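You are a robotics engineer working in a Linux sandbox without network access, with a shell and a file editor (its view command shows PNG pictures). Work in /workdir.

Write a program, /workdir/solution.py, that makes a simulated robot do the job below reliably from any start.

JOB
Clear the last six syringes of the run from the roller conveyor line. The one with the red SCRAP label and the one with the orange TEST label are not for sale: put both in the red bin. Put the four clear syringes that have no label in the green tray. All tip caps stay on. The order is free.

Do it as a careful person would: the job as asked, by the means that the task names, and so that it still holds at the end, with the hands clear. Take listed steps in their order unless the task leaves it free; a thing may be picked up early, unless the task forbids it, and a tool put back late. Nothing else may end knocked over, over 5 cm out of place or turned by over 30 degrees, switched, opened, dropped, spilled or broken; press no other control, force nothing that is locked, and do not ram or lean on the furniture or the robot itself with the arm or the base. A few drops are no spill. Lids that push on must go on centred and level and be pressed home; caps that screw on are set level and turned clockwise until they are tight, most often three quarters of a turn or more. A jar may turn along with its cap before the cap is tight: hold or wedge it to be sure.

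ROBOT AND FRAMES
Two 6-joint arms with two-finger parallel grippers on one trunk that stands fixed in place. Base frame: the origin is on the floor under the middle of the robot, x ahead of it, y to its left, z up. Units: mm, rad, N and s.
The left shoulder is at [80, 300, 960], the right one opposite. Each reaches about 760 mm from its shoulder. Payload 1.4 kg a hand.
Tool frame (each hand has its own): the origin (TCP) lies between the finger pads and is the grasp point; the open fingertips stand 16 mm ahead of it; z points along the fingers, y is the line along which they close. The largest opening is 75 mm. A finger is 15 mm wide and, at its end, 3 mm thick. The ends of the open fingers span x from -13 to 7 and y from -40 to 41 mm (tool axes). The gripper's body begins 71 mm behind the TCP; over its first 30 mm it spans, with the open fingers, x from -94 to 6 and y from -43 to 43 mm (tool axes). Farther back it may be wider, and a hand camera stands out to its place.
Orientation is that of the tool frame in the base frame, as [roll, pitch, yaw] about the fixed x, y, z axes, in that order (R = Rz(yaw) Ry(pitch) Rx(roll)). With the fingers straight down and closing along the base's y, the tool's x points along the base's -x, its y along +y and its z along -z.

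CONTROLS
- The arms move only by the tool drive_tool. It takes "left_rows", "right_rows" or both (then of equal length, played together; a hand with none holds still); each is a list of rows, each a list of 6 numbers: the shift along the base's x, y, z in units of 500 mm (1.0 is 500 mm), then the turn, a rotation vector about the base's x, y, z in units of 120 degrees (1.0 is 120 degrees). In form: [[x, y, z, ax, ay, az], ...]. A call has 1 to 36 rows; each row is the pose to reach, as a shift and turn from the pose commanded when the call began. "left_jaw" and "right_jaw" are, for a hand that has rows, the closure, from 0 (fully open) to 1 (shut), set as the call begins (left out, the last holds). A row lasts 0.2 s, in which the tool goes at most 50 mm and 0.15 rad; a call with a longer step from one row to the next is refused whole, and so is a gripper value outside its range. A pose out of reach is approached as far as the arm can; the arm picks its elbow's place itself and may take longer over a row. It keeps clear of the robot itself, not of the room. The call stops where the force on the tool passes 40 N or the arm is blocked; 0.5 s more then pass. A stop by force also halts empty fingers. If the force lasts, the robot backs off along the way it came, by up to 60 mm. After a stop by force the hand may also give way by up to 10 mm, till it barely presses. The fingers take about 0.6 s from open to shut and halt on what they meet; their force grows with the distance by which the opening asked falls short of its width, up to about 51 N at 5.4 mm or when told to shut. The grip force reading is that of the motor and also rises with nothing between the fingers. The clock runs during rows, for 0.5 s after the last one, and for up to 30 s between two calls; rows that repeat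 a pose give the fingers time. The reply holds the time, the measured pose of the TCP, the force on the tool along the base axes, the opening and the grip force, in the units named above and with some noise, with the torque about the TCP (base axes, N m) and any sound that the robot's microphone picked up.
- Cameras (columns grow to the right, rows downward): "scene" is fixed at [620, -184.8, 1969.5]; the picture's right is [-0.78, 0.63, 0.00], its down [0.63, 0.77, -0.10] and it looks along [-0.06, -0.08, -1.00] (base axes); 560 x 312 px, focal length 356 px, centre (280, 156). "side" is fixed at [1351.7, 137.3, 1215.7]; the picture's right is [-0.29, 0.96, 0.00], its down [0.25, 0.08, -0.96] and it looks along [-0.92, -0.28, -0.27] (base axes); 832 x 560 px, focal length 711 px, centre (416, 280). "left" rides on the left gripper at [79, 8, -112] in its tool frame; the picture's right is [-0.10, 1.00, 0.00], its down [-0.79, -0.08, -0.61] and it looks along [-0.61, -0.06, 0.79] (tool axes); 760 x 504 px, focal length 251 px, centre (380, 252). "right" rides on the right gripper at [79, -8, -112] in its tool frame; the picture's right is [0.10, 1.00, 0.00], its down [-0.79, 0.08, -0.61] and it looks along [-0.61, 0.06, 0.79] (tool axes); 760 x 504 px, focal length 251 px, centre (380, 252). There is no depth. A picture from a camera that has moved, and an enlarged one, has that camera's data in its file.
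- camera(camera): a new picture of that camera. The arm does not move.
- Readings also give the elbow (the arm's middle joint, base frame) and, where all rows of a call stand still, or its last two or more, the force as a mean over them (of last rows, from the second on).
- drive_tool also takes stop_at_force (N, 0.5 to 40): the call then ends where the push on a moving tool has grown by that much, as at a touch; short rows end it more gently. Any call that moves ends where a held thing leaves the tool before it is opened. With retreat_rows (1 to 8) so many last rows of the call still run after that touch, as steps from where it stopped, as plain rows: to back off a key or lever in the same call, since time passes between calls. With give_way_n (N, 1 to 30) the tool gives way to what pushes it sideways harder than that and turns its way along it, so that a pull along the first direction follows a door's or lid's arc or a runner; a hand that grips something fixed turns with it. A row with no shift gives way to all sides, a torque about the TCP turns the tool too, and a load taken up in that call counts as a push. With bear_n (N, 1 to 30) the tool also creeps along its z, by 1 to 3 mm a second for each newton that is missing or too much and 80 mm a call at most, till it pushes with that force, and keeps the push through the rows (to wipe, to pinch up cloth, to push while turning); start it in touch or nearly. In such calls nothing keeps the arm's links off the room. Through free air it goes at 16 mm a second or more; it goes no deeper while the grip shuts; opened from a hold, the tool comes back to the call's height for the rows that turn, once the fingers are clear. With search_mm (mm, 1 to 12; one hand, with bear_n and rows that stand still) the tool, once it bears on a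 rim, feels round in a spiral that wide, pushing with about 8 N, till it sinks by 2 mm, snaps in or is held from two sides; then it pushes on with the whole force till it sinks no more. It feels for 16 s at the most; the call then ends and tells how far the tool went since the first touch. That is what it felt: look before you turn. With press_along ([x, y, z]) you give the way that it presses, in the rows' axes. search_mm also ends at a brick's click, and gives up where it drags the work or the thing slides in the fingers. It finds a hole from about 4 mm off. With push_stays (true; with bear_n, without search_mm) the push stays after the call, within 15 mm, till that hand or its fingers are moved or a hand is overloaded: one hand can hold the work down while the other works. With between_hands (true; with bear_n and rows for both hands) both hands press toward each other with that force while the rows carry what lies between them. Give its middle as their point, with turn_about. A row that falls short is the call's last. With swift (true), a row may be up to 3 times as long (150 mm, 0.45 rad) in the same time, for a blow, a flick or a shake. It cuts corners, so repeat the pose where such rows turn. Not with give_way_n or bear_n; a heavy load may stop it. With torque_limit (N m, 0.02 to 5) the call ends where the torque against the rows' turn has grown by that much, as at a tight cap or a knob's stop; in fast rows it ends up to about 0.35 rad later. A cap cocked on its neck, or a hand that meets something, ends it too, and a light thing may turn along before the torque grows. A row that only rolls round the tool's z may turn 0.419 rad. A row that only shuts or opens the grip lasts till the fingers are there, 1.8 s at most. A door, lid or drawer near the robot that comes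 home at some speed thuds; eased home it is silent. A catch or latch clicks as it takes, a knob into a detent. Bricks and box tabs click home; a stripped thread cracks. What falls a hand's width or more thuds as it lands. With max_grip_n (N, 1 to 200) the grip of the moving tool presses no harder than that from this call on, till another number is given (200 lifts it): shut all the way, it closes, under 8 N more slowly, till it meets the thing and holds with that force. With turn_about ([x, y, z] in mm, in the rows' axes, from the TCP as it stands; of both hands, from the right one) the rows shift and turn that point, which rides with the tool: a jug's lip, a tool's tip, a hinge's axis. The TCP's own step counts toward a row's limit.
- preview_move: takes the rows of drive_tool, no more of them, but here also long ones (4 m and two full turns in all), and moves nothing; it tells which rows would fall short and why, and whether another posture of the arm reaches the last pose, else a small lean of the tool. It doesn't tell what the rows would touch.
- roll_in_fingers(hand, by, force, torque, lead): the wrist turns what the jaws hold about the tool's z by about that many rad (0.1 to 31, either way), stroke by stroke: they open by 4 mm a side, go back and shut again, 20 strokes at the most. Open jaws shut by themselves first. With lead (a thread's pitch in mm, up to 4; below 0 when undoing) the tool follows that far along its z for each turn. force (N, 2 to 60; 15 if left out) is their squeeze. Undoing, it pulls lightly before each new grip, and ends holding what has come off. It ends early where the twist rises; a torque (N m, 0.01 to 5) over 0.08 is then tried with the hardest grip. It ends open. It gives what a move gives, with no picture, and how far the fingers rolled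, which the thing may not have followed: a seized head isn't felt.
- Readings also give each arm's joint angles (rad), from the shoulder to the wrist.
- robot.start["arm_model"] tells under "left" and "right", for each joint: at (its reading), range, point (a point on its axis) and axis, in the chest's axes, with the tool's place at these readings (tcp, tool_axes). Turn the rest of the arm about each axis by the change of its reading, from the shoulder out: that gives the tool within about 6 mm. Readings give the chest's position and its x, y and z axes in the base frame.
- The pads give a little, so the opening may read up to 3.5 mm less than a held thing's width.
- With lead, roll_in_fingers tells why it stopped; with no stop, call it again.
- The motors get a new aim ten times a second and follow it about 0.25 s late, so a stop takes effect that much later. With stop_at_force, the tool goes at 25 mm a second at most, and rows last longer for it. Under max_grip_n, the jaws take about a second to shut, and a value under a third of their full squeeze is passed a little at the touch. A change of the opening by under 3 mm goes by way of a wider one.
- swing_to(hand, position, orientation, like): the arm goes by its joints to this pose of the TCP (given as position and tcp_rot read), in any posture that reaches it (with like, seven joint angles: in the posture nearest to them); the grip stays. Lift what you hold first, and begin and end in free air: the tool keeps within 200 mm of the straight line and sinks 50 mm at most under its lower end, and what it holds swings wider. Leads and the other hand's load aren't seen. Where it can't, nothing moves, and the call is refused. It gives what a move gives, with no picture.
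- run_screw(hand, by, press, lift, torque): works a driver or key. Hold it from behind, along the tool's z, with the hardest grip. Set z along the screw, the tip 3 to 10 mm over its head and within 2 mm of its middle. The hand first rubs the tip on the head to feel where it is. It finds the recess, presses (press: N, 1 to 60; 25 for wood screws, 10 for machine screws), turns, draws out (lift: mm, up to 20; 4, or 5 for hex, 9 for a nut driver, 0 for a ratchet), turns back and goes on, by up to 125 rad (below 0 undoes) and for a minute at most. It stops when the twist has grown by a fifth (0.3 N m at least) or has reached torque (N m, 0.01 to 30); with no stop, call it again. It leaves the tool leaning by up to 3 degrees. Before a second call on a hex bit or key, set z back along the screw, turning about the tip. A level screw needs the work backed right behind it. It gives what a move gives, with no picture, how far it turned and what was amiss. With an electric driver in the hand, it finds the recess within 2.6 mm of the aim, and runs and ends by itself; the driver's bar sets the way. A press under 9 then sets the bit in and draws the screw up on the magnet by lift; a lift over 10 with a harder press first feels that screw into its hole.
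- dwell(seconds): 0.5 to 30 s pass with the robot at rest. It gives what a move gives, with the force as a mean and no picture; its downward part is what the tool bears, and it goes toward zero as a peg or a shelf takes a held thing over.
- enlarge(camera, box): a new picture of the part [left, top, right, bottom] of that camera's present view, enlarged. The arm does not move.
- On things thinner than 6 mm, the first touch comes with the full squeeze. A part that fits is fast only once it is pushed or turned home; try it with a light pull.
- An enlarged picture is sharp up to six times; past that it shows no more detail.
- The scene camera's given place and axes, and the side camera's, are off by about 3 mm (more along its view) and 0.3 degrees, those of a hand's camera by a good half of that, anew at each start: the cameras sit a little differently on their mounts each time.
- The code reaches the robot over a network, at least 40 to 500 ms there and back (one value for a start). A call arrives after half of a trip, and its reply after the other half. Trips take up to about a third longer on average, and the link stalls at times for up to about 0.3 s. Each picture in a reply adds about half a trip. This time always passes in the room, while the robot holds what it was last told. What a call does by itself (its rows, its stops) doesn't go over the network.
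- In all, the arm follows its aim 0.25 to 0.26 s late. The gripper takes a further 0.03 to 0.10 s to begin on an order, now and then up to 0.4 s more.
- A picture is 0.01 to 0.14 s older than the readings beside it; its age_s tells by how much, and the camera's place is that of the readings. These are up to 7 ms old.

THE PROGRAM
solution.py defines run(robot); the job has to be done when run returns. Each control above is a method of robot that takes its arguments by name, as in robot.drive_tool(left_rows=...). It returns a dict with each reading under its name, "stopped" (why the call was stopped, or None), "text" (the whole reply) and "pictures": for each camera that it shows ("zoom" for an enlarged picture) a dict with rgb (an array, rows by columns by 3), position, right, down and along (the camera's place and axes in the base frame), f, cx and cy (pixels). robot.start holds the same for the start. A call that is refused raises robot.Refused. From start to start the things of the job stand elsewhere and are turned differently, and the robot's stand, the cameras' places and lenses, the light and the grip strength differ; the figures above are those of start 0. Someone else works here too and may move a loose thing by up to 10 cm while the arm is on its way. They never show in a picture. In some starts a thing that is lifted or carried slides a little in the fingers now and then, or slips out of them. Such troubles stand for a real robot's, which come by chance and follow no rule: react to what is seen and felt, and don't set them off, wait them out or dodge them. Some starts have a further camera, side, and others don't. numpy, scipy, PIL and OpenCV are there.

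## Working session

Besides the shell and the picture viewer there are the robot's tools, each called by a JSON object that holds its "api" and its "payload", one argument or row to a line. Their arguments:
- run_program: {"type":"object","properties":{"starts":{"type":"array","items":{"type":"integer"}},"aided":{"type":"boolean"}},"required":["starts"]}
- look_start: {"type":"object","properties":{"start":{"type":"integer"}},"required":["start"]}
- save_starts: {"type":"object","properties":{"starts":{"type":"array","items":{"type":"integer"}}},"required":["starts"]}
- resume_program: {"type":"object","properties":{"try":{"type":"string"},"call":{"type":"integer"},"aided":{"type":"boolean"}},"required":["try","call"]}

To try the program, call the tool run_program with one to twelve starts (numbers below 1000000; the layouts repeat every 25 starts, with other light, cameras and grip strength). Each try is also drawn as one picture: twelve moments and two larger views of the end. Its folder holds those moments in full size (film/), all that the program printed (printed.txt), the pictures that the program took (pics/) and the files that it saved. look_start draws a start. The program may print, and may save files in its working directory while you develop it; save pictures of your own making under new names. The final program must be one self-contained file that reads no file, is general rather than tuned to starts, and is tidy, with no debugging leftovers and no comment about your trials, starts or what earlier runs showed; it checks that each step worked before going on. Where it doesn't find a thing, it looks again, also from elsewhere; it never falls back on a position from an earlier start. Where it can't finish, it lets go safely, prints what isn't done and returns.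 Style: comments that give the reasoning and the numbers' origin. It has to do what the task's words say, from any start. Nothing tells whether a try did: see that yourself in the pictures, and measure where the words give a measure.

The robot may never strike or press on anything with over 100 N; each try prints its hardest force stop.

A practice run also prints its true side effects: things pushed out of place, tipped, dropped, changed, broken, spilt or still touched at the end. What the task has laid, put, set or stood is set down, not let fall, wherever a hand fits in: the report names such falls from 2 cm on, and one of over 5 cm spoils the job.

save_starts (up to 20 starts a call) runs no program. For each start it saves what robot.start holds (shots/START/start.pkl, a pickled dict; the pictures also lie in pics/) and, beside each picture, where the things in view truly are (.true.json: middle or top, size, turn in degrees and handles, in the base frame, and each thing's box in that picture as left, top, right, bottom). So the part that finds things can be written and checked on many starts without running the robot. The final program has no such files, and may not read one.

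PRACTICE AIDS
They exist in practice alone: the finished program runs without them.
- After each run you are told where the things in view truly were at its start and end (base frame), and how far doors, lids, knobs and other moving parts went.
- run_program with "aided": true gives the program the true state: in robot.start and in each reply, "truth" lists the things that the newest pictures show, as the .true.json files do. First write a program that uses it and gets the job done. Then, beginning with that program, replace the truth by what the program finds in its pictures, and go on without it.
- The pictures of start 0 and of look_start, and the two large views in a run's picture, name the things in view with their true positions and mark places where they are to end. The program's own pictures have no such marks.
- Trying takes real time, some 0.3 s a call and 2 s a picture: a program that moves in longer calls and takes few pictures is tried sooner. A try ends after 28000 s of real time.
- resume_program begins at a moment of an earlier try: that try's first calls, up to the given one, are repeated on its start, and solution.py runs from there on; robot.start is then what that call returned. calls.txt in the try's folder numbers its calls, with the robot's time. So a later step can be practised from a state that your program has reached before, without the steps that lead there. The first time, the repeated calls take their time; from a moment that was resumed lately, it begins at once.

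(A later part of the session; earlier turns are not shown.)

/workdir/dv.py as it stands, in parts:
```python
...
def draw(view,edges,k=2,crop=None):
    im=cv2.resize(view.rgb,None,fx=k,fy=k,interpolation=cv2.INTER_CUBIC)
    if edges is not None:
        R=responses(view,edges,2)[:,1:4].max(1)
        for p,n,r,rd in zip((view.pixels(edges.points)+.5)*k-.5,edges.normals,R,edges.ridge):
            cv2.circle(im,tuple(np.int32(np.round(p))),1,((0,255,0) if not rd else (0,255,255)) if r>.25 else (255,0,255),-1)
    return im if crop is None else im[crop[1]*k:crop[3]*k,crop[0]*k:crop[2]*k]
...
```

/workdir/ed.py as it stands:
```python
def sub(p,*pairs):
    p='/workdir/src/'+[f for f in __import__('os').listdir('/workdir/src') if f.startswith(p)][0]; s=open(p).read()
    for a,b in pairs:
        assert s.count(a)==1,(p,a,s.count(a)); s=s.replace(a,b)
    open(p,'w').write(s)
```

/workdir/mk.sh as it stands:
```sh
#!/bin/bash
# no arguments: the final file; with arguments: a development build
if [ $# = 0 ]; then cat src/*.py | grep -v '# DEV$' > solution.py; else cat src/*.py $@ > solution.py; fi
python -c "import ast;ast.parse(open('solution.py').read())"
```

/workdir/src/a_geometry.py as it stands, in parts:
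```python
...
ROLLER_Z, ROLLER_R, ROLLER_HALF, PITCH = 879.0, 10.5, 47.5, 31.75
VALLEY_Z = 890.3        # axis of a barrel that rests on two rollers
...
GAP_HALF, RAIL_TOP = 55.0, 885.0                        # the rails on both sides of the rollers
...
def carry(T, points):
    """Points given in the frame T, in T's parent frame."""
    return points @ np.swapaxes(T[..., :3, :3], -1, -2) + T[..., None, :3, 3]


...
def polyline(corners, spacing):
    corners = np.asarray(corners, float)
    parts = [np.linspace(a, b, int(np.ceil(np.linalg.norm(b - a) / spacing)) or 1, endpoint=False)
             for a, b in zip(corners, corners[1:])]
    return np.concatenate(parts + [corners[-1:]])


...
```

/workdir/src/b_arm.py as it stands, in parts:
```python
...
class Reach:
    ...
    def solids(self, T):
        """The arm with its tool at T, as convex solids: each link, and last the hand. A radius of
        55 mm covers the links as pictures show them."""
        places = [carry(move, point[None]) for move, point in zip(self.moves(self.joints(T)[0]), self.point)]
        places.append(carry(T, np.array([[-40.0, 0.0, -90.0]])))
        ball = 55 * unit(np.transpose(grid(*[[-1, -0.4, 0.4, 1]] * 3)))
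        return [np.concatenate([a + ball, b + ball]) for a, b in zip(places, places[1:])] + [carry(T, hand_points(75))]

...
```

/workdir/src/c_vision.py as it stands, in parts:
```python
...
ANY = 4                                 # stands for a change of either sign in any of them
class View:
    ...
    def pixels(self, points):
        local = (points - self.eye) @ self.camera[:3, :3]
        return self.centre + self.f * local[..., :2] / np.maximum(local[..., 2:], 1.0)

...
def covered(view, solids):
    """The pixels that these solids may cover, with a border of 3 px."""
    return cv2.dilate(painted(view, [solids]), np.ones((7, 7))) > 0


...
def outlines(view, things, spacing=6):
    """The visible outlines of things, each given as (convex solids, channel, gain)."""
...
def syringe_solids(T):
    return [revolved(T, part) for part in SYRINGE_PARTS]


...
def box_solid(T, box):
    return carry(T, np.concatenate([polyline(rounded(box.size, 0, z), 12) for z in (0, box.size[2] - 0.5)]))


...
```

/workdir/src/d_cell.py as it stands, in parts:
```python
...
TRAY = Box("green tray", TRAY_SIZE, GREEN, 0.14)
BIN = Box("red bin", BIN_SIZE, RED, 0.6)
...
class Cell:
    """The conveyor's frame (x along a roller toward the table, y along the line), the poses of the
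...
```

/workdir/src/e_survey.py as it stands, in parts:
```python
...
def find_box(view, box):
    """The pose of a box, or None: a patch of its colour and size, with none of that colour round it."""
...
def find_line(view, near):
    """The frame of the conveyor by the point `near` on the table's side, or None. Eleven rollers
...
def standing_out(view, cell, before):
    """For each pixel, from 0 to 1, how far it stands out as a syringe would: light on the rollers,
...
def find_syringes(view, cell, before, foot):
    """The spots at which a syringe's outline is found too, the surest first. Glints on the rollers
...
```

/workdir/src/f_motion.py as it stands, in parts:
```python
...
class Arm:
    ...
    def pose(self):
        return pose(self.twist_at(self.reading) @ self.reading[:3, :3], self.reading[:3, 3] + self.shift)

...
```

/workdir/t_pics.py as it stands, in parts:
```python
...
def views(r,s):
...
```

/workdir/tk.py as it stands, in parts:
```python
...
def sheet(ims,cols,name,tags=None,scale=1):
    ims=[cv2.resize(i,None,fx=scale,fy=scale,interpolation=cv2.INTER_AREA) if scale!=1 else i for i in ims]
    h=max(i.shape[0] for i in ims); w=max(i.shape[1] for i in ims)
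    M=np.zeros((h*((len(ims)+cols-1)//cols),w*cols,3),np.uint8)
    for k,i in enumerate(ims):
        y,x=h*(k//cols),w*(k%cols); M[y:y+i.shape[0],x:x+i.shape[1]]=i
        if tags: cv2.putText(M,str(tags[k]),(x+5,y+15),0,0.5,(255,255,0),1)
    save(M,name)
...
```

```bash
cd /workdir; cat > /tmp/t.py <<'E'
import sys; sys.path.insert(0,'/workdir'); sys.argv=sys.argv[:1]
from t_all import *
ims=[]
for r,s,want in ((21,220,'116'),(21,213,'249'),(26,410,'223'),(22,304,'217')):
    line=before=None
    for name,v in views(r,s):
        if before is not None and name[:3]!=want: continue
        v.hidden=covered(v,reach.solids(PARK)); c=Cell(line); c.boxes={b:find_box(v,b) for b in (TRAY,BIN)}
        if line is None: line=c.line=find_line(v,(c.boxes[TRAY][:3,3]+reach.foot)/2)
        N.clear(); S=find_syringes(v,c,before,reach.foot)
        if before is None:
            v.hidden|=covered(v,[box_solid(T,b) for b,T in c.boxes.items()]+[q for y in S for q in syringe_solids(y.pose)]); before=v; continue
        print(r,s,[(n[1].tolist(),n[3]) for n in N][4:])
        y=S[6]; x,yy=np.int32(v.pixels(y.pose[:3,3])); x=max(x,150); yy=max(yy,100); cr=(x-150,yy-100,x+150,yy+100)
        ims.append(draw(v,outlines(v,[(syringe_solids(y.pose),ANY,3)],5),2,cr))
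        so=np.uint8(255*standing_out(v,c,before))[cr[1]:cr[3],cr[0]:cr[2]]; ims.append(cv2.resize(np.dstack([so]*3),None,fx=2,fy=2))
sheet(ims,2,'a',scale=0.75)
E
python /tmp/t.py
```

```text
21 220 [([267.0, -551.0, 890.0], '0.66 0.89 L0.00'), ([330.0, -551.0, 890.0], '0.65 0.90 L0.00'), ([671.0, -626.0, 871.0], '0.38 0.67 L0.00')]
21 213 [([413.0, -670.0, 890.0], '0.71 0.86 L0.91'), ([528.0, 68.0, 874.0], '0.44 0.89 L0.90'), ([726.0, -446.0, 872.0], '0.41 0.65 L0.00'), ([890.0, -281.0, 872.0], '0.40 0.70 L0.00'), ([406.0, -765.0, 871.0], '0.30 0.54 L0.00'), ([705.0, -363.0, 893.0], '0.26 0.71 L0.00')]
26 410 [([640.0, -166.0, 875.0], '0.60 0.86 L0.65'), ([638.0, -204.0, 874.0], '0.60 0.80 L0.61'), ([702.0, -630.0, 871.0], '0.38 0.67 L0.00')]
22 304 [([118.0, -494.0, 896.0], '0.58 0.29 L0.00'), ([478.0, -580.0, 890.0], '0.57 0.59 L0.29'), ([709.0, -128.0, 875.0], '0.57 0.84 L0.66'), ([255.0, -601.0, 870.0], '0.54 0.27 L0.00'), ([229.0, -555.0, 898.0], '0.41 0.61 L0.00'), ([172.0, -488.0, 895.0], '0.51 0.29 L0.00'), ([154.0, -551.0, 900.0], '0.49 0.50 L0.00'), ([412.0, -645.0, 870.0], '0.46 0.46 L0.00')]
```

View /workdir/view/a.png

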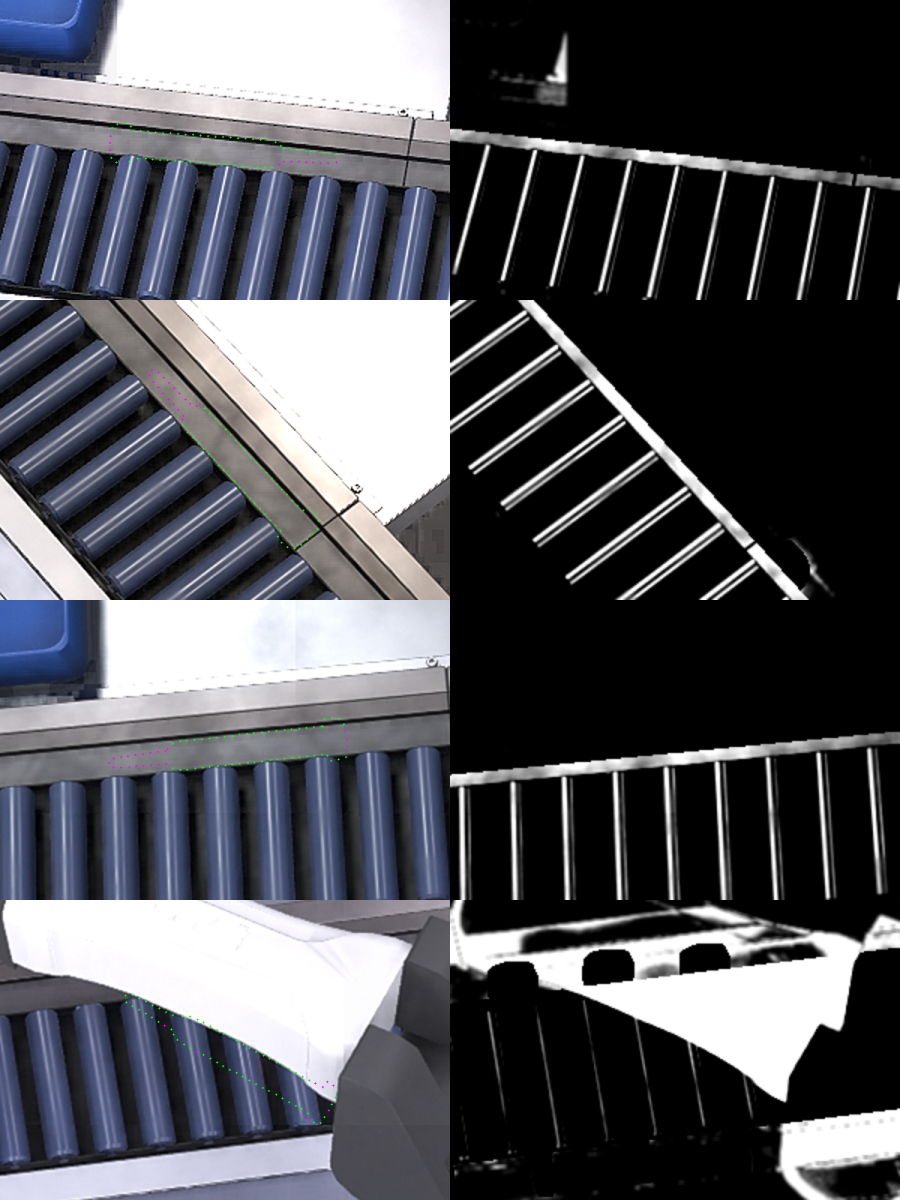

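```bash
cd /workdir; cat > /tmp/e.py <<'E'
from ed import sub
sub('e',
('''    band = carry(cell.line, np.array([(x, y, VALLEY_Z - ROLLER_Z) for x in (-GAP_HALF, GAP_HALF) for y in (-700, 700)]))
    parts = [polyline(band[[0, 1, 3, 2]], 40)]
''','''    # On the far side the band ends with the rollers, since the rail beyond them is light too.
    band = np.array(list(itertools.product((2 - ROLLER_HALF, GAP_HALF), (-700, 700), [VALLEY_Z - ROLLER_Z])))
    parts = [polyline(carry(cell.line, band[[0, 1, 3, 2]]), 40)]
'''))
E
python /tmp/e.py; sort /tmp/a1 /tmp/a2 > /tmp/old; (OMP_NUM_THREADS=1 python t_all.py $(sed -n 1~2p /tmp/l) > /tmp/a1 2>&1 &  OMP_NUM_THREADS=1 python t_all.py $(sed -n 2~2p /tmp/l) > /tmp/a2 2>&1; wait); sort /tmp/a1 /tmp/a2 | grep -e ' n=' -e NO| cut -c1-160; sort /tmp/a1 /tmp/a2 | awk '{print $6}' | sort -n | head -8 | tr '\n' ' '
```

```text
022 304 box 0.94 syr 0.37 206 n=7 [[226.0, -552.0, 900.0]]; 217 n=7 [[226.0, -552.0, 900.0]]
026 403 box 0.87 syr 0.47 150 n=7 [[340.0, -355.0, 871.0]]; 171 n=8 [[229.0, -542.0, 900.0], [386.0, -482.0, 894.0]]; 194 n=8 [[387.0, -357.0, 871.0], [419.0, -
0.26 0.32 0.34 0.34 0.36 0.37 0.38 0.38 
```

```bash
cd /workdir; ./mk.sh; cp -r src old/v24; cp solution.py old/final_d.py; awk 'length>120' solution.py; grep -n -e 'note' -e DEV -e 'open(' -e truth solution.py; md5sum solution.py
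```

```text
5b8a5a926494318dd4f364905140415c  solution.py
```

{"api": "run_program", "payload": {
  "starts": [412,413,414,415,416,417,418,419,420,421,422,423]
}}

```text
start 412: the program ran to its end; ended at 284 s after 206 calls; force stops 0; side effects: none; picture: runs/030_start412/film.png
truly, at the start (base frame, mm): syringe middle [521.0, -568.0, 890.0], turned 0.0 degrees; syringe tray middle [628.0, -348.0, 872.0], turned -105.0 degrees; syringe middle [394.0, -567.0, 890.0], turned 0.0 degrees; syringe middle [331.0, -566.0, 890.0], turned 0.0 degrees; syringe middle [267.0, -567.0, 890.0], turned 0.0 degrees; test syringe middle [458.0, -563.0, 890.0], turned 180.0 degrees; reject bin middle [635.0, -175.0, 897.0], turned 90.0 degrees; scrap syringe middle [204.0, -563.0, 890.0], turned 180.0 degrees; syringe plunger middle [204.0, -584.0, 890.0], slid to -0.0 (shut 0.0, open 66.0); tip cap middle [203.0, -497.0, 890.0], turned 180.0 degrees; tip cap middle [267.0, -501.0, 891.0], turned 0.0 degrees; syringe plunger middle [267.0, -588.0, 890.0], slid to 0.0 (shut 0.0, open 66.0); syringe plunger middle [331.0, -587.0, 890.0], slid to 0.0 (shut 0.0, open 66.0); tip cap middle [331.0, -500.0, 891.0], turned 0.0 degrees; roller chain middle [346.0, -560.0, 879.0], slid to -0.0 (shut -4.0, open 36.0); tip cap middle [394.0, -501.0, 891.0], turned 0.0 degrees
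truly, at the end (base frame, mm): syringe middle [644.0, -328.0, 876.0], turned 76.0 degrees; syringe tray middle [628.0, -348.0, 872.0], turned -105.0 degrees; syringe middle [636.0, -362.0, 877.0], turned 72.0 degrees; syringe middle [625.0, -394.0, 877.0], turned 73.0 degrees; syringe middle [653.0, -298.0, 875.0], turned 75.0 degrees; test syringe middle [649.0, -148.0, 875.0], turned 77.0 degrees; reject bin middle [634.0, -171.0, 897.0], turned 89.0 degrees; scrap syringe middle [650.0, -191.0, 875.0], turned -87.0 degrees; tip cap middle [583.0, -142.0, 872.0], turned 77.0 degrees; tip cap middle [584.0, -196.0, 872.0], turned -87.0 degrees; tip cap middle [590.0, -281.0, 873.0], turned 75.0 degrees; tip cap middle [580.0, -312.0, 873.0], turned 76.0 degrees
truly, parts that move: syringe plunger slides from 0 (shut) to 66 (open) mm: -0 at the start, -0 to -0 on the way, -0 at the end; roller chain slides from -4 (shut) to 36 (open) mm: -0 at the start, -0 to -0 on the way, -0 at the end; conveyor emergency stop slides from 0 (shut) to 8 (open) mm: 0 at the start, 0 to 0 on the way, 0 at the end; speed dial turns from 0 (shut) to 100 (open) degrees: 50 at the start, 50 to 50 on the way, 50 at the end
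Done: 4 of 4 syringes seen in the green tray.
Done: 2 of 2 syringes seen in the red bin.

start 413: the program ran to its end; ended at 431 s after 264 calls; force stops 0; side effects: none; picture: runs/030_start413/film.png
truly, at the start (base frame, mm): syringe middle [770.0, -316.0, 890.0], turned 45.0 degrees; syringe tray middle [659.0, -92.0, 870.0], turned 135.0 degrees; syringe middle [680.0, -405.0, 890.0], turned 45.0 degrees; syringe middle [634.0, -450.0, 890.0], turned 45.0 degrees; syringe middle [589.0, -495.0, 890.0], turned 45.0 degrees; test syringe middle [722.0, -357.0, 890.0], turned -135.0 degrees; reject bin middle [497.0, 47.0, 897.0], turned -145.0 degrees; scrap syringe middle [542.0, -537.0, 890.0], turned -135.0 degrees; sponge middle [530.0, 219.0, 876.0]; tip cap middle [543.0, -448.0, 891.0], turned 45.0 degrees; tip cap middle [495.0, -490.0, 890.0], turned -135.0 degrees; tip cap middle [587.0, -403.0, 891.0], turned 45.0 degrees; tip cap middle [633.0, -359.0, 891.0], turned 45.0 degrees; roller chain middle [641.0, -434.0, 879.0], slid to -0.0 (shut -4.0, open 36.0); tip cap middle [675.0, -311.0, 890.0], turned -135.0 degrees; syringe plunger middle [604.0, -510.0, 890.0], slid to 0.0 (shut 0.0, open 66.0)
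truly, at the end (base frame, mm): syringe middle [705.0, -121.0, 875.0], turned 136.0 degrees; syringe tray middle [659.0, -91.0, 870.0], turned 135.0 degrees; syringe middle [658.0, -74.0, 875.0], turned 133.0 degrees; syringe middle [629.0, -50.0, 875.0], turned 133.0 degrees; syringe middle [677.0, -95.0, 875.0], turned 136.0 degrees; test syringe middle [489.0, 58.0, 875.0], turned 34.0 degrees; reject bin middle [496.0, 46.0, 897.0], turned -146.0 degrees; scrap syringe middle [514.0, 71.0, 875.0], turned 32.0 degrees; sponge middle [530.0, 219.0, 876.0]; syringe plunger middle [502.0, 89.0, 876.0], slid to 0.0 (shut 0.0, open 66.0); syringe plunger middle [477.0, 76.0, 876.0], slid to 0.0 (shut 0.0, open 66.0); tip cap middle [551.0, 17.0, 872.0], turned 32.0 degrees; tip cap middle [525.0, 3.0, 872.0], turned 34.0 degrees; kitchen scale middle [746.0, 350.0, 869.0], turned 135.0 degrees; tip cap middle [583.0, -97.0, 872.0], turned 133.0 degrees; syringe plunger middle [644.0, -36.0, 876.0], slid to 0.0 (shut 0.0, open 66.0)
truly, parts that move: roller chain slides from -4 (shut) to 36 (open) mm: -0 at the start, -0 to -0 on the way, -0 at the end; syringe plunger slides from 0 (shut) to 66 (open) mm: 0 at the start, 0 to 0 on the way, 0 at the end; conveyor emergency stop slides from 0 (shut) to 8 (open) mm: 0 at the start, 0 to 0 on the way, 0 at the end; kitchen scale tare button slides from 0 (shut) to 2 (open) mm: -0 at the start, -0 to -0 on the way, -0 at the end
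Done: 4 of 4 syringes seen in the green tray.
Done: 2 of 2 syringes seen in the red bin.

start 414: the program ran to its end; ended at 394 s after 204 calls; force stops 0; side effects: none; picture: runs/030_start414/film.png
truly, at the start (base frame, mm): syringe middle [521.0, -568.0, 890.0], turned 0.0 degrees; syringe tray middle [606.0, -355.0, 870.0], turned -85.0 degrees; syringe middle [394.0, -567.0, 890.0], turned 0.0 degrees; syringe middle [331.0, -566.0, 890.0], turned 0.0 degrees; syringe middle [267.0, -567.0, 890.0], turned 0.0 degrees; test syringe middle [458.0, -563.0, 890.0], turned 180.0 degrees; reject bin middle [605.0, -140.0, 897.0], turned -179.0 degrees; scrap syringe middle [204.0, -563.0, 890.0], turned 180.0 degrees; syringe plunger middle [204.0, -584.0, 890.0], slid to -0.0 (shut 0.0, open 66.0); tip cap middle [203.0, -497.0, 890.0], turned 180.0 degrees; tip cap middle [267.0, -501.0, 891.0], turned 0.0 degrees; syringe plunger middle [267.0, -588.0, 890.0], slid to 0.0 (shut 0.0, open 66.0); tip cap middle [331.0, -500.0, 891.0], turned 0.0 degrees; syringe plunger middle [331.0, -587.0, 890.0], slid to 0.0 (shut 0.0, open 66.0); roller chain middle [346.0, -560.0, 879.0], slid to -0.0 (shut -4.0, open 36.0); tip cap middle [394.0, -501.0, 891.0], turned 0.0 degrees
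truly, at the end (base frame, mm): syringe middle [616.0, -368.0, 875.0], turned 97.0 degrees; syringe tray middle [606.0, -353.0, 870.0], turned -85.0 degrees; syringe middle [615.0, -333.0, 875.0], turned 94.0 degrees; syringe middle [609.0, -306.0, 875.0], turned 96.0 degrees; syringe middle [620.0, -397.0, 875.0], turned 97.0 degrees; test syringe middle [635.0, -124.0, 875.0], turned 3.0 degrees; reject bin middle [605.0, -140.0, 897.0], turned -179.0 degrees; scrap syringe middle [613.0, -154.0, 875.0], turned -180.0 degrees; tip cap middle [544.0, -312.0, 872.0], turned 96.0 degrees; tip cap middle [614.0, -88.0, 872.0], turned -180.0 degrees; syringe plunger middle [613.0, -175.0, 876.0], slid to 0.0 (shut 0.0, open 66.0); tip cap middle [549.0, -340.0, 872.0], turned 94.0 degrees; syringe plunger middle [634.0, -103.0, 876.0], slid to -0.0 (shut 0.0, open 66.0); tip cap middle [550.0, -373.0, 872.0], turned 97.0 degrees
truly, parts that move: syringe plunger slides from 0 (shut) to 66 (open) mm: -0 at the start, -0 to -0 on the way, -0 at the end; roller chain slides from -4 (shut) to 36 (open) mm: -0 at the start, -0 to -0 on the way, -0 at the end; conveyor emergency stop slides from 0 (shut) to 8 (open) mm: 0 at the start, 0 to 0 on the way, 0 at the end; speed dial turns from 0 (shut) to 100 (open) degrees: 50 at the start, 50 to 50 on the way, 50 at the end
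Backing off, since the red bin does not look as expected.
Done: 4 of 4 syringes seen in the green tray.
Done: 2 of 2 syringes seen in the red bin.

start 415: the program ran to its end; ended at 333 s after 204 calls; force stops 0; side effects: none; picture: runs/030_start415/film.png
truly, at the start (base frame, mm): syringe middle [471.0, -568.0, 890.0], turned 0.0 degrees; syringe tray middle [575.0, -343.0, 870.0], turned 103.0 degrees; syringe middle [344.0, -567.0, 890.0], turned 0.0 degrees; syringe middle [281.0, -566.0, 890.0], turned 0.0 degrees; syringe middle [217.0, -567.0, 890.0], turned 0.0 degrees; test syringe middle [408.0, -563.0, 890.0], turned 180.0 degrees; reject bin middle [572.0, -168.0, 897.0], turned -96.0 degrees; scrap syringe middle [154.0, -563.0, 890.0], turned 180.0 degrees; tip cap middle [153.0, -497.0, 890.0], turned 180.0 degrees; syringe plunger middle [154.0, -584.0, 890.0], slid to -0.0 (shut 0.0, open 66.0); tip cap middle [217.0, -501.0, 891.0], turned 0.0 degrees; syringe plunger middle [217.0, -588.0, 890.0], slid to 0.0 (shut 0.0, open 66.0); tip cap middle [281.0, -500.0, 891.0], turned 0.0 degrees; syringe plunger middle [281.0, -587.0, 890.0], slid to 0.0 (shut 0.0, open 66.0); roller chain middle [296.0, -560.0, 879.0], slid to -0.0 (shut -4.0, open 36.0); tip cap middle [344.0, -501.0, 891.0], turned 0.0 degrees
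truly, at the end (base frame, mm): syringe middle [588.0, -353.0, 875.0], turned 105.0 degrees; syringe tray middle [575.0, -343.0, 870.0], turned 103.0 degrees; syringe middle [577.0, -323.0, 875.0], turned 101.0 degrees; syringe middle [568.0, -294.0, 875.0], turned 99.0 degrees; syringe middle [595.0, -388.0, 875.0], turned 105.0 degrees; test syringe middle [593.0, -140.0, 875.0], turned -94.0 degrees; reject bin middle [572.0, -168.0, 897.0], turned -96.0 degrees; scrap syringe middle [584.0, -180.0, 875.0], turned -96.0 degrees; tip cap middle [518.0, -172.0, 872.0], turned -96.0 degrees; tip cap middle [527.0, -132.0, 872.0], turned -94.0 degrees; tip cap middle [503.0, -310.0, 872.0], turned 99.0 degrees; tip cap middle [513.0, -339.0, 872.0], turned 101.0 degrees; syringe plunger middle [605.0, -183.0, 876.0], slid to -0.0 (shut 0.0, open 66.0); tip cap middle [524.0, -369.0, 872.0], turned 105.0 degrees; syringe plunger middle [613.0, -143.0, 876.0], slid to -0.0 (shut 0.0, open 66.0); sponge middle [680.0, -20.0, 876.0]
truly, parts that move: syringe plunger slides from 0 (shut) to 66 (open) mm: -0 at the start, -0 to -0 on the way, -0 at the end; roller chain slides from -4 (shut) to 36 (open) mm: -0 at the start, -0 to -0 on the way, -0 at the end; speed dial turns from 0 (shut) to 100 (open) degrees: 50 at the start, 50 to 50 on the way, 50 at the end; conveyor emergency stop slides from 0 (shut) to 8 (open) mm: 0 at the start, 0 to 0 on the way, 0 at the end
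Done: 4 of 4 syringes seen in the green tray.
Done: 2 of 2 syringes seen in the red bin.

start 416: the program ran to its end; ended at 266 s after 194 calls; force stops 0; side effects: none; picture: runs/030_start416/film.png
truly, at the start (base frame, mm): syringe middle [471.0, -568.0, 890.0], turned 0.0 degrees; syringe tray middle [585.0, -330.0, 870.0], turned 90.0 degrees; syringe middle [344.0, -567.0, 890.0], turned 0.0 degrees; syringe middle [281.0, -566.0, 890.0], turned 0.0 degrees; syringe middle [217.0, -567.0, 890.0], turned 0.0 degrees; test syringe middle [408.0, -563.0, 890.0], turned 180.0 degrees; reject bin middle [553.0, -171.0, 897.0], turned 89.0 degrees; scrap syringe middle [154.0, -563.0, 890.0], turned 180.0 degrees; tip cap middle [153.0, -497.0, 890.0], turned 180.0 degrees; syringe plunger middle [154.0, -584.0, 890.0], slid to -0.0 (shut 0.0, open 66.0); tip cap middle [217.0, -501.0, 891.0], turned 0.0 degrees; syringe plunger middle [217.0, -588.0, 890.0], slid to 0.0 (shut 0.0, open 66.0); tip cap middle [281.0, -500.0, 891.0], turned 0.0 degrees; syringe plunger middle [281.0, -587.0, 890.0], slid to 0.0 (shut 0.0, open 66.0); roller chain middle [296.0, -560.0, 879.0], slid to -0.0 (shut -4.0, open 36.0); tip cap middle [344.0, -501.0, 891.0], turned 0.0 degrees
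truly, at the end (base frame, mm): syringe middle [595.0, -344.0, 875.0], turned 91.0 degrees; syringe tray middle [585.0, -328.0, 870.0], turned 90.0 degrees; syringe middle [597.0, -313.0, 875.0], turned 87.0 degrees; syringe middle [595.0, -280.0, 875.0], turned 87.0 degrees; syringe middle [595.0, -381.0, 875.0], turned 92.0 degrees; test syringe middle [570.0, -141.0, 875.0], turned -90.0 degrees; reject bin middle [553.0, -169.0, 897.0], turned 89.0 degrees; scrap syringe middle [567.0, -179.0, 875.0], turned -92.0 degrees; tip cap middle [504.0, -137.0, 872.0], turned -90.0 degrees; tip cap middle [501.0, -177.0, 872.0], turned -92.0 degrees; tip cap middle [529.0, -278.0, 872.0], turned 87.0 degrees; tip cap middle [531.0, -310.0, 872.0], turned 87.0 degrees; syringe plunger middle [591.0, -142.0, 876.0], slid to -0.0 (shut 0.0, open 66.0); syringe plunger middle [588.0, -180.0, 876.0], slid to -0.0 (shut 0.0, open 66.0); tip cap middle [529.0, -344.0, 872.0], turned 91.0 degrees; sponge middle [680.0, -20.0, 876.0]
truly, parts that move: syringe plunger slides from 0 (shut) to 66 (open) mm: -0 at the start, -0 to -0 on the way, -0 at the end; roller chain slides from -4 (shut) to 36 (open) mm: -0 at the start, -0 to -0 on the way, -0 at the end; conveyor emergency stop slides from 0 (shut) to 8 (open) mm: 0 at the start, 0 to 0 on the way, 0 at the end; speed dial turns from 0 (shut) to 100 (open) degrees: 50 at the start, 50 to 50 on the way, 50 at the end
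Done: 4 of 4 syringes seen in the green tray.
Done: 2 of 2 syringes seen in the red bin.

start 417: the program ran to its end; ended at 322 s after 198 calls; force stops 0; side effects: none; picture: runs/030_start417/film.png
truly, at the start (base frame, mm): syringe middle [521.0, -568.0, 890.0], turned 0.0 degrees; syringe tray middle [640.0, -359.0, 870.0], turned 88.0 degrees; syringe middle [394.0, -567.0, 890.0], turned 0.0 degrees; syringe middle [331.0, -566.0, 890.0], turned 0.0 degrees; syringe middle [267.0, -567.0, 890.0], turned 0.0 degrees; test syringe middle [458.0, -563.0, 890.0], turned 180.0 degrees; reject bin middle [635.0, -175.0, 897.0], turned 90.0 degrees; scrap syringe middle [204.0, -563.0, 890.0], turned 180.0 degrees; syringe plunger middle [204.0, -584.0, 890.0], slid to -0.0 (shut 0.0, open 66.0); tip cap middle [203.0, -497.0, 890.0], turned 180.0 degrees; tip cap middle [267.0, -501.0, 891.0], turned 0.0 degrees; syringe plunger middle [267.0, -588.0, 890.0], slid to 0.0 (shut 0.0, open 66.0); tip cap middle [331.0, -500.0, 891.0], turned 0.0 degrees; syringe plunger middle [331.0, -587.0, 890.0], slid to 0.0 (shut 0.0, open 66.0); roller chain middle [346.0, -560.0, 879.0], slid to -0.0 (shut -4.0, open 36.0); tip cap middle [394.0, -501.0, 891.0], turned 0.0 degrees
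truly, at the end (base frame, mm): syringe middle [652.0, -371.0, 875.0], turned 89.0 degrees; syringe tray middle [640.0, -355.0, 870.0], turned 87.0 degrees; syringe middle [655.0, -309.0, 875.0], turned 86.0 degrees; syringe middle [644.0, -407.0, 875.0], turned 87.0 degrees; syringe middle [650.0, -343.0, 875.0], turned 89.0 degrees; test syringe middle [648.0, -163.0, 875.0], turned -86.0 degrees; reject bin middle [635.0, -175.0, 897.0], turned 90.0 degrees; scrap syringe middle [650.0, -209.0, 875.0], turned -91.0 degrees; tip cap middle [582.0, -162.0, 872.0], turned -86.0 degrees; tip cap middle [584.0, -209.0, 872.0], turned -91.0 degrees; tip cap middle [589.0, -306.0, 872.0], turned 86.0 degrees
truly, parts that move: syringe plunger slides from 0 (shut) to 66 (open) mm: -0 at the start, -0 to -0 on the way, -0 at the end; roller chain slides from -4 (shut) to 36 (open) mm: -0 at the start, -0 to -0 on the way, -0 at the end; conveyor emergency stop slides from 0 (shut) to 8 (open) mm: 0 at the start, 0 to 0 on the way, 0 at the end; speed dial turns from 0 (shut) to 100 (open) degrees: 50 at the start, 50 to 50 on the way, 50 at the end
Done: 4 of 4 syringes seen in the green tray.
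Done: 2 of 2 syringes seen in the red bin.

start 418: the program ran to its end; ended at 262 s after 194 calls; force stops 0; side effects: none; picture: runs/030_start418/film.png
truly, at the start (base frame, mm): syringe middle [521.0, -568.0, 890.0], turned 0.0 degrees; syringe tray middle [616.0, -362.0, 872.0], turned 80.0 degrees; syringe middle [394.0, -567.0, 890.0], turned 0.0 degrees; syringe middle [331.0, -566.0, 890.0], turned 0.0 degrees; syringe middle [267.0, -567.0, 890.0], turned 0.0 degrees; test syringe middle [458.0, -563.0, 890.0], turned 180.0 degrees; reject bin middle [635.0, -175.0, 897.0], turned 90.0 degrees; scrap syringe middle [204.0, -563.0, 890.0], turned 180.0 degrees; syringe plunger middle [204.0, -584.0, 890.0], slid to -0.0 (shut 0.0, open 66.0); tip cap middle [203.0, -497.0, 890.0], turned 180.0 degrees; syringe plunger middle [267.0, -588.0, 890.0], slid to 0.0 (shut 0.0, open 66.0); tip cap middle [267.0, -501.0, 891.0], turned 0.0 degrees; syringe plunger middle [331.0, -587.0, 890.0], slid to 0.0 (shut 0.0, open 66.0); tip cap middle [331.0, -500.0, 891.0], turned 0.0 degrees; roller chain middle [346.0, -560.0, 879.0], slid to -0.0 (shut -4.0, open 36.0); syringe plunger middle [394.0, -588.0, 890.0], slid to -0.0 (shut 0.0, open 66.0)
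truly, at the end (base frame, mm): syringe middle [630.0, -340.0, 876.0], turned 81.0 degrees; syringe tray middle [616.0, -362.0, 872.0], turned 80.0 degrees; syringe middle [624.0, -374.0, 877.0], turned 76.0 degrees; syringe middle [618.0, -407.0, 878.0], turned 75.0 degrees; syringe middle [636.0, -308.0, 875.0], turned 79.0 degrees; test syringe middle [653.0, -147.0, 875.0], turned -85.0 degrees; reject bin middle [635.0, -175.0, 897.0], turned 90.0 degrees; scrap syringe middle [652.0, -193.0, 875.0], turned -79.0 degrees; tip cap middle [587.0, -145.0, 872.0], turned -85.0 degrees; tip cap middle [587.0, -207.0, 872.0], turned -79.0 degrees; tip cap middle [571.0, -294.0, 873.0], turned 79.0 degrees; tip cap middle [565.0, -330.0, 873.0], turned 81.0 degrees
truly, parts that move: syringe plunger slides from 0 (shut) to 66 (open) mm: -0 at the start, -0 to -0 on the way, -0 at the end; roller chain slides from -4 (shut) to 36 (open) mm: -0 at the start, -0 to -0 on the way, -0 at the end; speed dial turns from 0 (shut) to 100 (open) degrees: 50 at the start, 50 to 50 on the way, 50 at the end; conveyor emergency stop slides from 0 (shut) to 8 (open) mm: 0 at the start, 0 to 0 on the way, 0 at the end
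Done: 4 of 4 syringes seen in the green tray.
Done: 2 of 2 syringes seen in the red bin.

start 419: the program ran to its end; ended at 317 s after 199 calls; force stops 0; side effects: none; picture: runs/030_start419/film.png
truly, at the start (base frame, mm): syringe middle [521.0, -568.0, 890.0], turned 0.0 degrees; syringe tray middle [633.0, -363.0, 870.0], turned -90.0 degrees; syringe middle [394.0, -567.0, 890.0], turned 0.0 degrees; syringe middle [331.0, -566.0, 890.0], turned 0.0 degrees; syringe middle [267.0, -567.0, 890.0], turned 0.0 degrees; test syringe middle [458.0, -563.0, 890.0], turned 180.0 degrees; reject bin middle [616.0, -176.0, 897.0], turned -83.0 degrees; scrap syringe middle [204.0, -563.0, 890.0], turned 180.0 degrees; tip cap middle [203.0, -497.0, 890.0], turned 180.0 degrees; syringe plunger middle [204.0, -584.0, 890.0], slid to -0.0 (shut 0.0, open 66.0); tip cap middle [267.0, -501.0, 891.0], turned 0.0 degrees; syringe plunger middle [267.0, -588.0, 890.0], slid to 0.0 (shut 0.0, open 66.0); tip cap middle [331.0, -500.0, 891.0], turned 0.0 degrees; syringe plunger middle [331.0, -587.0, 890.0], slid to 0.0 (shut 0.0, open 66.0); roller chain middle [346.0, -560.0, 879.0], slid to -0.0 (shut -4.0, open 36.0); tip cap middle [394.0, -501.0, 891.0], turned 0.0 degrees
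truly, at the end (base frame, mm): syringe middle [641.0, -378.0, 875.0], turned 92.0 degrees; syringe tray middle [633.0, -363.0, 870.0], turned -90.0 degrees; syringe middle [640.0, -345.0, 875.0], turned 89.0 degrees; syringe middle [642.0, -317.0, 875.0], turned 88.0 degrees; syringe middle [644.0, -409.0, 875.0], turned 92.0 degrees; test syringe middle [626.0, -167.0, 875.0], turned -79.0 degrees; reject bin middle [616.0, -176.0, 897.0], turned -83.0 degrees; scrap syringe middle [631.0, -205.0, 875.0], turned -83.0 degrees; tip cap middle [560.0, -177.0, 872.0], turned -79.0 degrees; tip cap middle [566.0, -214.0, 872.0], turned -83.0 degrees; tip cap middle [576.0, -316.0, 872.0], turned 88.0 degrees
truly, parts that move: syringe plunger slides from 0 (shut) to 66 (open) mm: -0 at the start, -0 to -0 on the way, 0 at the end; roller chain slides from -4 (shut) to 36 (open) mm: -0 at the start, -0 to -0 on the way, -0 at the end; conveyor emergency stop slides from 0 (shut) to 8 (open) mm: 0 at the start, 0 to 0 on the way, 0 at the end; speed dial turns from 0 (shut) to 100 (open) degrees: 50 at the start, 50 to 50 on the way, 50 at the end
Done: 4 of 4 syringes seen in the green tray.
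Done: 2 of 2 syringes seen in the red bin.

start 420: the program ran to its end; ended at 292 s after 189 calls; force stops 0; side effects: none; picture: runs/030_start420/film.png
truly, at the start (base frame, mm): syringe middle [521.0, -568.0, 890.0], turned 0.0 degrees; syringe tray middle [625.0, -343.0, 870.0], turned 179.0 degrees; syringe middle [394.0, -567.0, 890.0], turned 0.0 degrees; syringe middle [331.0, -566.0, 890.0], turned 0.0 degrees; syringe middle [267.0, -567.0, 890.0], turned 0.0 degrees; test syringe middle [458.0, -563.0, 890.0], turned 180.0 degrees; reject bin middle [635.0, -175.0, 897.0], turned 90.0 degrees; scrap syringe middle [204.0, -563.0, 890.0], turned 180.0 degrees; tip cap middle [203.0, -497.0, 890.0], turned 180.0 degrees; syringe plunger middle [204.0, -584.0, 890.0], slid to -0.0 (shut 0.0, open 66.0); tip cap middle [267.0, -501.0, 891.0], turned 0.0 degrees; syringe plunger middle [267.0, -588.0, 890.0], slid to 0.0 (shut 0.0, open 66.0); tip cap middle [331.0, -500.0, 891.0], turned 0.0 degrees; syringe plunger middle [331.0, -587.0, 890.0], slid to 0.0 (shut 0.0, open 66.0); roller chain middle [346.0, -560.0, 879.0], slid to -0.0 (shut -4.0, open 36.0); tip cap middle [394.0, -501.0, 891.0], turned 0.0 degrees
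truly, at the end (base frame, mm): syringe middle [612.0, -332.0, 875.0], turned 178.0 degrees; syringe tray middle [625.0, -343.0, 870.0], turned 179.0 degrees; syringe middle [573.0, -350.0, 875.0], turned -2.0 degrees; syringe middle [636.0, -351.0, 875.0], turned -1.0 degrees; syringe middle [670.0, -335.0, 875.0], turned 178.0 degrees; test syringe middle [646.0, -162.0, 875.0], turned -87.0 degrees; reject bin middle [635.0, -175.0, 897.0], turned 90.0 degrees; scrap syringe middle [647.0, -197.0, 875.0], turned -91.0 degrees; tip cap middle [580.0, -163.0, 872.0], turned -87.0 degrees; tip cap middle [581.0, -197.0, 872.0], turned -91.0 degrees; tip cap middle [575.0, -284.0, 872.0], turned -2.0 degrees
truly, parts that move: syringe plunger slides from 0 (shut) to 66 (open) mm: -0 at the start, -0 to -0 on the way, -0 at the end; roller chain slides from -4 (shut) to 36 (open) mm: -0 at the start, -0 to -0 on the way, -0 at the end; conveyor emergency stop slides from 0 (shut) to 8 (open) mm: 0 at the start, 0 to 0 on the way, 0 at the end; speed dial turns from 0 (shut) to 100 (open) degrees: 50 at the start, 50 to 50 on the way, 50 at the end
Done: 4 of 4 syringes seen in the green tray.
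Done: 2 of 2 syringes seen in the red bin.

start 421: the program ran to its end; ended at 320 s after 193 calls; force stops 0; side effects: none; picture: runs/030_start421/film.png
truly, at the start (base frame, mm): syringe middle [521.0, -568.0, 890.0], turned 0.0 degrees; syringe tray middle [620.0, -344.0, 870.0], turned 88.0 degrees; syringe middle [394.0, -567.0, 890.0], turned 0.0 degrees; syringe middle [331.0, -566.0, 890.0], turned 0.0 degrees; syringe middle [267.0, -567.0, 890.0], turned 0.0 degrees; test syringe middle [458.0, -563.0, 890.0], turned 180.0 degrees; reject bin middle [656.0, -164.0, 897.0], turned 91.0 degrees; scrap syringe middle [204.0, -563.0, 890.0], turned 180.0 degrees; tip cap middle [203.0, -497.0, 890.0], turned 180.0 degrees; syringe plunger middle [204.0, -584.0, 890.0], slid to -0.0 (shut 0.0, open 66.0); tip cap middle [267.0, -501.0, 891.0], turned 0.0 degrees; syringe plunger middle [267.0, -588.0, 890.0], slid to 0.0 (shut 0.0, open 66.0); tip cap middle [331.0, -500.0, 891.0], turned 0.0 degrees; syringe plunger middle [331.0, -587.0, 890.0], slid to 0.0 (shut 0.0, open 66.0); roller chain middle [346.0, -560.0, 879.0], slid to -0.0 (shut -4.0, open 36.0); tip cap middle [394.0, -501.0, 891.0], turned 0.0 degrees
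truly, at the end (base frame, mm): syringe middle [628.0, -357.0, 875.0], turned 91.0 degrees; syringe tray middle [620.0, -340.0, 870.0], turned 88.0 degrees; syringe middle [628.0, -321.0, 875.0], turned 86.0 degrees; syringe middle [629.0, -387.0, 875.0], turned 77.0 degrees; syringe middle [633.0, -293.0, 875.0], turned 91.0 degrees; test syringe middle [668.0, -161.0, 875.0], turned 83.0 degrees; reject bin middle [656.0, -164.0, 897.0], turned 91.0 degrees; scrap syringe middle [670.0, -124.0, 875.0], turned -88.0 degrees; tip cap middle [604.0, -126.0, 872.0], turned -88.0 degrees; tip cap middle [602.0, -163.0, 872.0], turned 83.0 degrees; tip cap middle [567.0, -290.0, 872.0], turned 91.0 degrees; tip cap middle [562.0, -319.0, 872.0], turned 86.0 degrees; tip cap middle [562.0, -355.0, 872.0], turned 91.0 degrees
truly, parts that move: syringe plunger slides from 0 (shut) to 66 (open) mm: -0 at the start, -0 to -0 on the way, 0 at the end; roller chain slides from -4 (shut) to 36 (open) mm: -0 at the start, -0 to -0 on the way, -0 at the end; conveyor emergency stop slides from 0 (shut) to 8 (open) mm: 0 at the start, 0 to 0 on the way, 0 at the end; speed dial turns from 0 (shut) to 100 (open) degrees: 50 at the start, 50 to 50 on the way, 50 at the end
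Done: 4 of 4 syringes seen in the green tray.
Done: 2 of 2 syringes seen in the red bin.

start 422: the program ran to its end; ended at 300 s after 205 calls; force stops 0; side effects: none; picture: runs/030_start422/film.png
truly, at the start (base frame, mm): syringe middle [521.0, -568.0, 890.0], turned 0.0 degrees; syringe tray middle [600.0, -331.0, 870.0], turned -168.0 degrees; syringe middle [394.0, -567.0, 890.0], turned 0.0 degrees; syringe middle [331.0, -566.0, 890.0], turned 0.0 degrees; syringe middle [267.0, -567.0, 890.0], turned 0.0 degrees; test syringe middle [458.0, -563.0, 890.0], turned 180.0 degrees; reject bin middle [586.0, -118.0, 897.0], turned -175.0 degrees; scrap syringe middle [204.0, -563.0, 890.0], turned 180.0 degrees; tip cap middle [203.0, -497.0, 890.0], turned 180.0 degrees; syringe plunger middle [204.0, -584.0, 890.0], slid to -0.0 (shut 0.0, open 66.0); tip cap middle [267.0, -501.0, 891.0], turned 0.0 degrees; syringe plunger middle [267.0, -588.0, 890.0], slid to 0.0 (shut 0.0, open 66.0); tip cap middle [331.0, -500.0, 891.0], turned 0.0 degrees; syringe plunger middle [331.0, -587.0, 890.0], slid to 0.0 (shut 0.0, open 66.0); roller chain middle [346.0, -560.0, 879.0], slid to -0.0 (shut -4.0, open 36.0); tip cap middle [394.0, -501.0, 891.0], turned 0.0 degrees
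truly, at the end (base frame, mm): syringe middle [558.0, -350.0, 875.0], turned 14.0 degrees; syringe tray middle [600.0, -331.0, 870.0], turned -168.0 degrees; syringe middle [619.0, -334.0, 875.0], turned 12.0 degrees; syringe middle [581.0, -326.0, 875.0], turned -171.0 degrees; syringe middle [651.0, -327.0, 875.0], turned 13.0 degrees; test syringe middle [613.0, -101.0, 875.0], turned 7.0 degrees; reject bin middle [586.0, -118.0, 897.0], turned -174.0 degrees; scrap syringe middle [591.0, -129.0, 875.0], turned -174.0 degrees; tip cap middle [543.0, -286.0, 872.0], turned 14.0 degrees; tip cap middle [584.0, -63.0, 872.0], turned -174.0 degrees; syringe plunger middle [593.0, -150.0, 876.0], slid to 0.0 (shut 0.0, open 66.0); syringe plunger middle [610.0, -80.0, 876.0], slid to -0.0 (shut 0.0, open 66.0); syringe plunger middle [577.0, -305.0, 876.0], slid to 0.0 (shut 0.0, open 66.0); tip cap middle [621.0, -167.0, 872.0], turned 7.0 degrees; tip cap middle [605.0, -270.0, 872.0], turned 12.0 degrees
truly, parts that move: syringe plunger slides from 0 (shut) to 66 (open) mm: -0 at the start, -0 to -0 on the way, 0 at the end; roller chain slides from -4 (shut) to 36 (open) mm: -0 at the start, -0 to -0 on the way, -0 at the end; conveyor emergency stop slides from 0 (shut) to 8 (open) mm: 0 at the start, 0 to 0 on the way, 0 at the end; speed dial turns from 0 (shut) to 100 (open) degrees: 50 at the start, 50 to 50 on the way, 50 at the end
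Done: 4 of 4 syringes seen in the green tray.
Done: 2 of 2 syringes seen in the red bin.

start 423: the program ran to its end; ended at 317 s after 195 calls; force stops 0; side effects: none; picture: runs/030_start423/film.png
truly, at the start (base frame, mm): syringe middle [571.0, -568.0, 890.0], turned 0.0 degrees; syringe tray middle [660.0, -332.0, 872.0], turned 18.0 degrees; syringe middle [444.0, -567.0, 890.0], turned 0.0 degrees; syringe middle [381.0, -566.0, 890.0], turned 0.0 degrees; syringe middle [317.0, -567.0, 890.0], turned 0.0 degrees; test syringe middle [508.0, -563.0, 890.0], turned 180.0 degrees; reject bin middle [651.0, -113.0, 897.0], turned -3.0 degrees; scrap syringe middle [254.0, -563.0, 890.0], turned 180.0 degrees; tip cap middle [253.0, -497.0, 890.0], turned 180.0 degrees; syringe plunger middle [254.0, -584.0, 890.0], slid to -0.0 (shut 0.0, open 66.0); tip cap middle [317.0, -501.0, 891.0], turned 0.0 degrees; syringe plunger middle [317.0, -588.0, 890.0], slid to 0.0 (shut 0.0, open 66.0); tip cap middle [381.0, -500.0, 891.0], turned 0.0 degrees; syringe plunger middle [381.0, -587.0, 890.0], slid to 0.0 (shut 0.0, open 66.0); roller chain middle [396.0, -560.0, 879.0], slid to -0.0 (shut -4.0, open 36.0); tip cap middle [444.0, -501.0, 891.0], turned 0.0 degrees
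truly, at the end (base frame, mm): syringe middle [621.0, -357.0, 878.0], turned 19.0 degrees; syringe tray middle [660.0, -332.0, 872.0], turned 18.0 degrees; syringe middle [650.0, -342.0, 877.0], turned 19.0 degrees; syringe middle [684.0, -330.0, 876.0], turned -157.0 degrees; syringe middle [707.0, -307.0, 876.0], turned -165.0 degrees; test syringe middle [695.0, -103.0, 875.0], turned -2.0 degrees; reject bin middle [651.0, -113.0, 897.0], turned -3.0 degrees; scrap syringe middle [672.0, -101.0, 875.0], turned 0.0 degrees
truly, parts that move: syringe plunger slides from 0 (shut) to 66 (open) mm: -0 at the start, -0 to -0 on the way, 0 at the end; roller chain slides from -4 (shut) to 36 (open) mm: -0 at the start, -0 to -0 on the way, -0 at the end; conveyor emergency stop slides from 0 (shut) to 8 (open) mm: 0 at the start, 0 to 0 on the way, 0 at the end; speed dial turns from 0 (shut) to 100 (open) degrees: 50 at the start, 50 to 50 on the way, 50 at the end
Done: 4 of 4 syringes seen in the green tray.
Done: 2 of 2 syringes seen in the red bin.
```

```bash
cd /workdir; md5sum solution.py; grep -v enlarge runs/030_start414/calls.txt | awk '{printf "%s:%s%s ", $1,$2,substr($4,1,1)}' | cut -c1-2600; echo; ls runs/030_start414/pics | grep -e right.png -e scene.png | sed 's/_right.png/r/; s/_scene.png/S/' | tr '\n' ' '
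```

```text
5b8a5a926494318dd4f364905140415c  solution.py
1:5.1d 2:5.6c 11:22.8d 12:23.3c 13:25.0d 14:26.6d 15:27.1c 16:29.3d 17:32.2d 18:34.9d 19:36.9d 20:37.5c 21:40.7d 22:48.5d 23:49.0c 24:51.0d 25:52.6d 26:53.1c 27:55.1d 28:56.7d 29:58.3d 30:60.0d 31:61.4d 32:63.0d 33:64.6d 34:66.8d 35:70.0d 36:75.0d 37:75.5c 44:89.0d 45:89.5c 46:91.3d 47:93.0d 48:93.4c 49:95.2d 50:99.0d 51:101.8d 52:104.0d 53:104.5c 54:106.6d 55:111.4d 56:112.0c 57:113.9d 58:115.5d 59:116.0c 60:117.9d 61:119.5d 62:120.9d 63:123.2d 64:125.2d 65:130.4d 66:130.9c 73:143.7d 74:144.2c 75:146.0d 76:147.6d 77:148.2c 78:150.3d 79:153.1d 80:156.2d 81:158.2d 82:158.7c 83:162.2d 84:166.9d 85:167.4c 86:169.5d 87:171.1d 88:171.6c 89:173.7d 90:175.3d 91:177.6d 92:179.3d 93:184.2d 94:184.7c 101:197.8d 102:198.3c 103:200.1d 104:201.7d 105:202.1c 106:204.3d 107:207.1d 108:209.9d 109:211.9d 110:212.4c 111:218.1d 112:223.2d 113:223.7c 114:225.6d 115:227.0d 116:227.5c 117:229.6d 118:231.0d 119:232.6d 120:234.8d 121:236.7d 122:241.3d 123:241.8c 130:254.9d 131:255.4c 132:257.0d 133:258.7d 134:259.2c 135:261.4d 136:264.4d 137:267.4d 138:269.5d 139:270.0c 140:274.5d 141:279.1d 142:279.6c 143:281.1d 144:282.7d 145:283.3c 146:285.2d 147:286.8d 148:289.0d 149:291.0d 150:296.2d 151:296.8c 158:312.7d 159:313.2c 160:314.8d 161:316.4d 162:316.9c 163:318.9d 164:321.9d 165:324.9d 166:326.9d 167:327.4c 168:332.4d 169:337.0d 170:337.6c 171:339.9d 172:340.4c 173:342.1d 174:347.0d 175:349.0d 176:349.5c 183:358.4d 184:363.4d 185:363.9c 186:365.7d 187:367.3d 188:367.8c 189:369.8d 190:371.4d 191:372.9d 192:374.3d 193:375.9d 194:377.7d 195:379.7d 196:382.7d 197:389.0d 198:389.4c 

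000r 000S 003S 015r 018r 025r 030r 033r 048S 057r 060r 067r 071r 074r 083S 092r 095r 101r 105r 109r 116S 125r 128r 134r 138r 141r 149S 158r 161r 167r 170r 173r 180S 189r 192r 197r 201r 203r 207S 216r 219r 230S 
```

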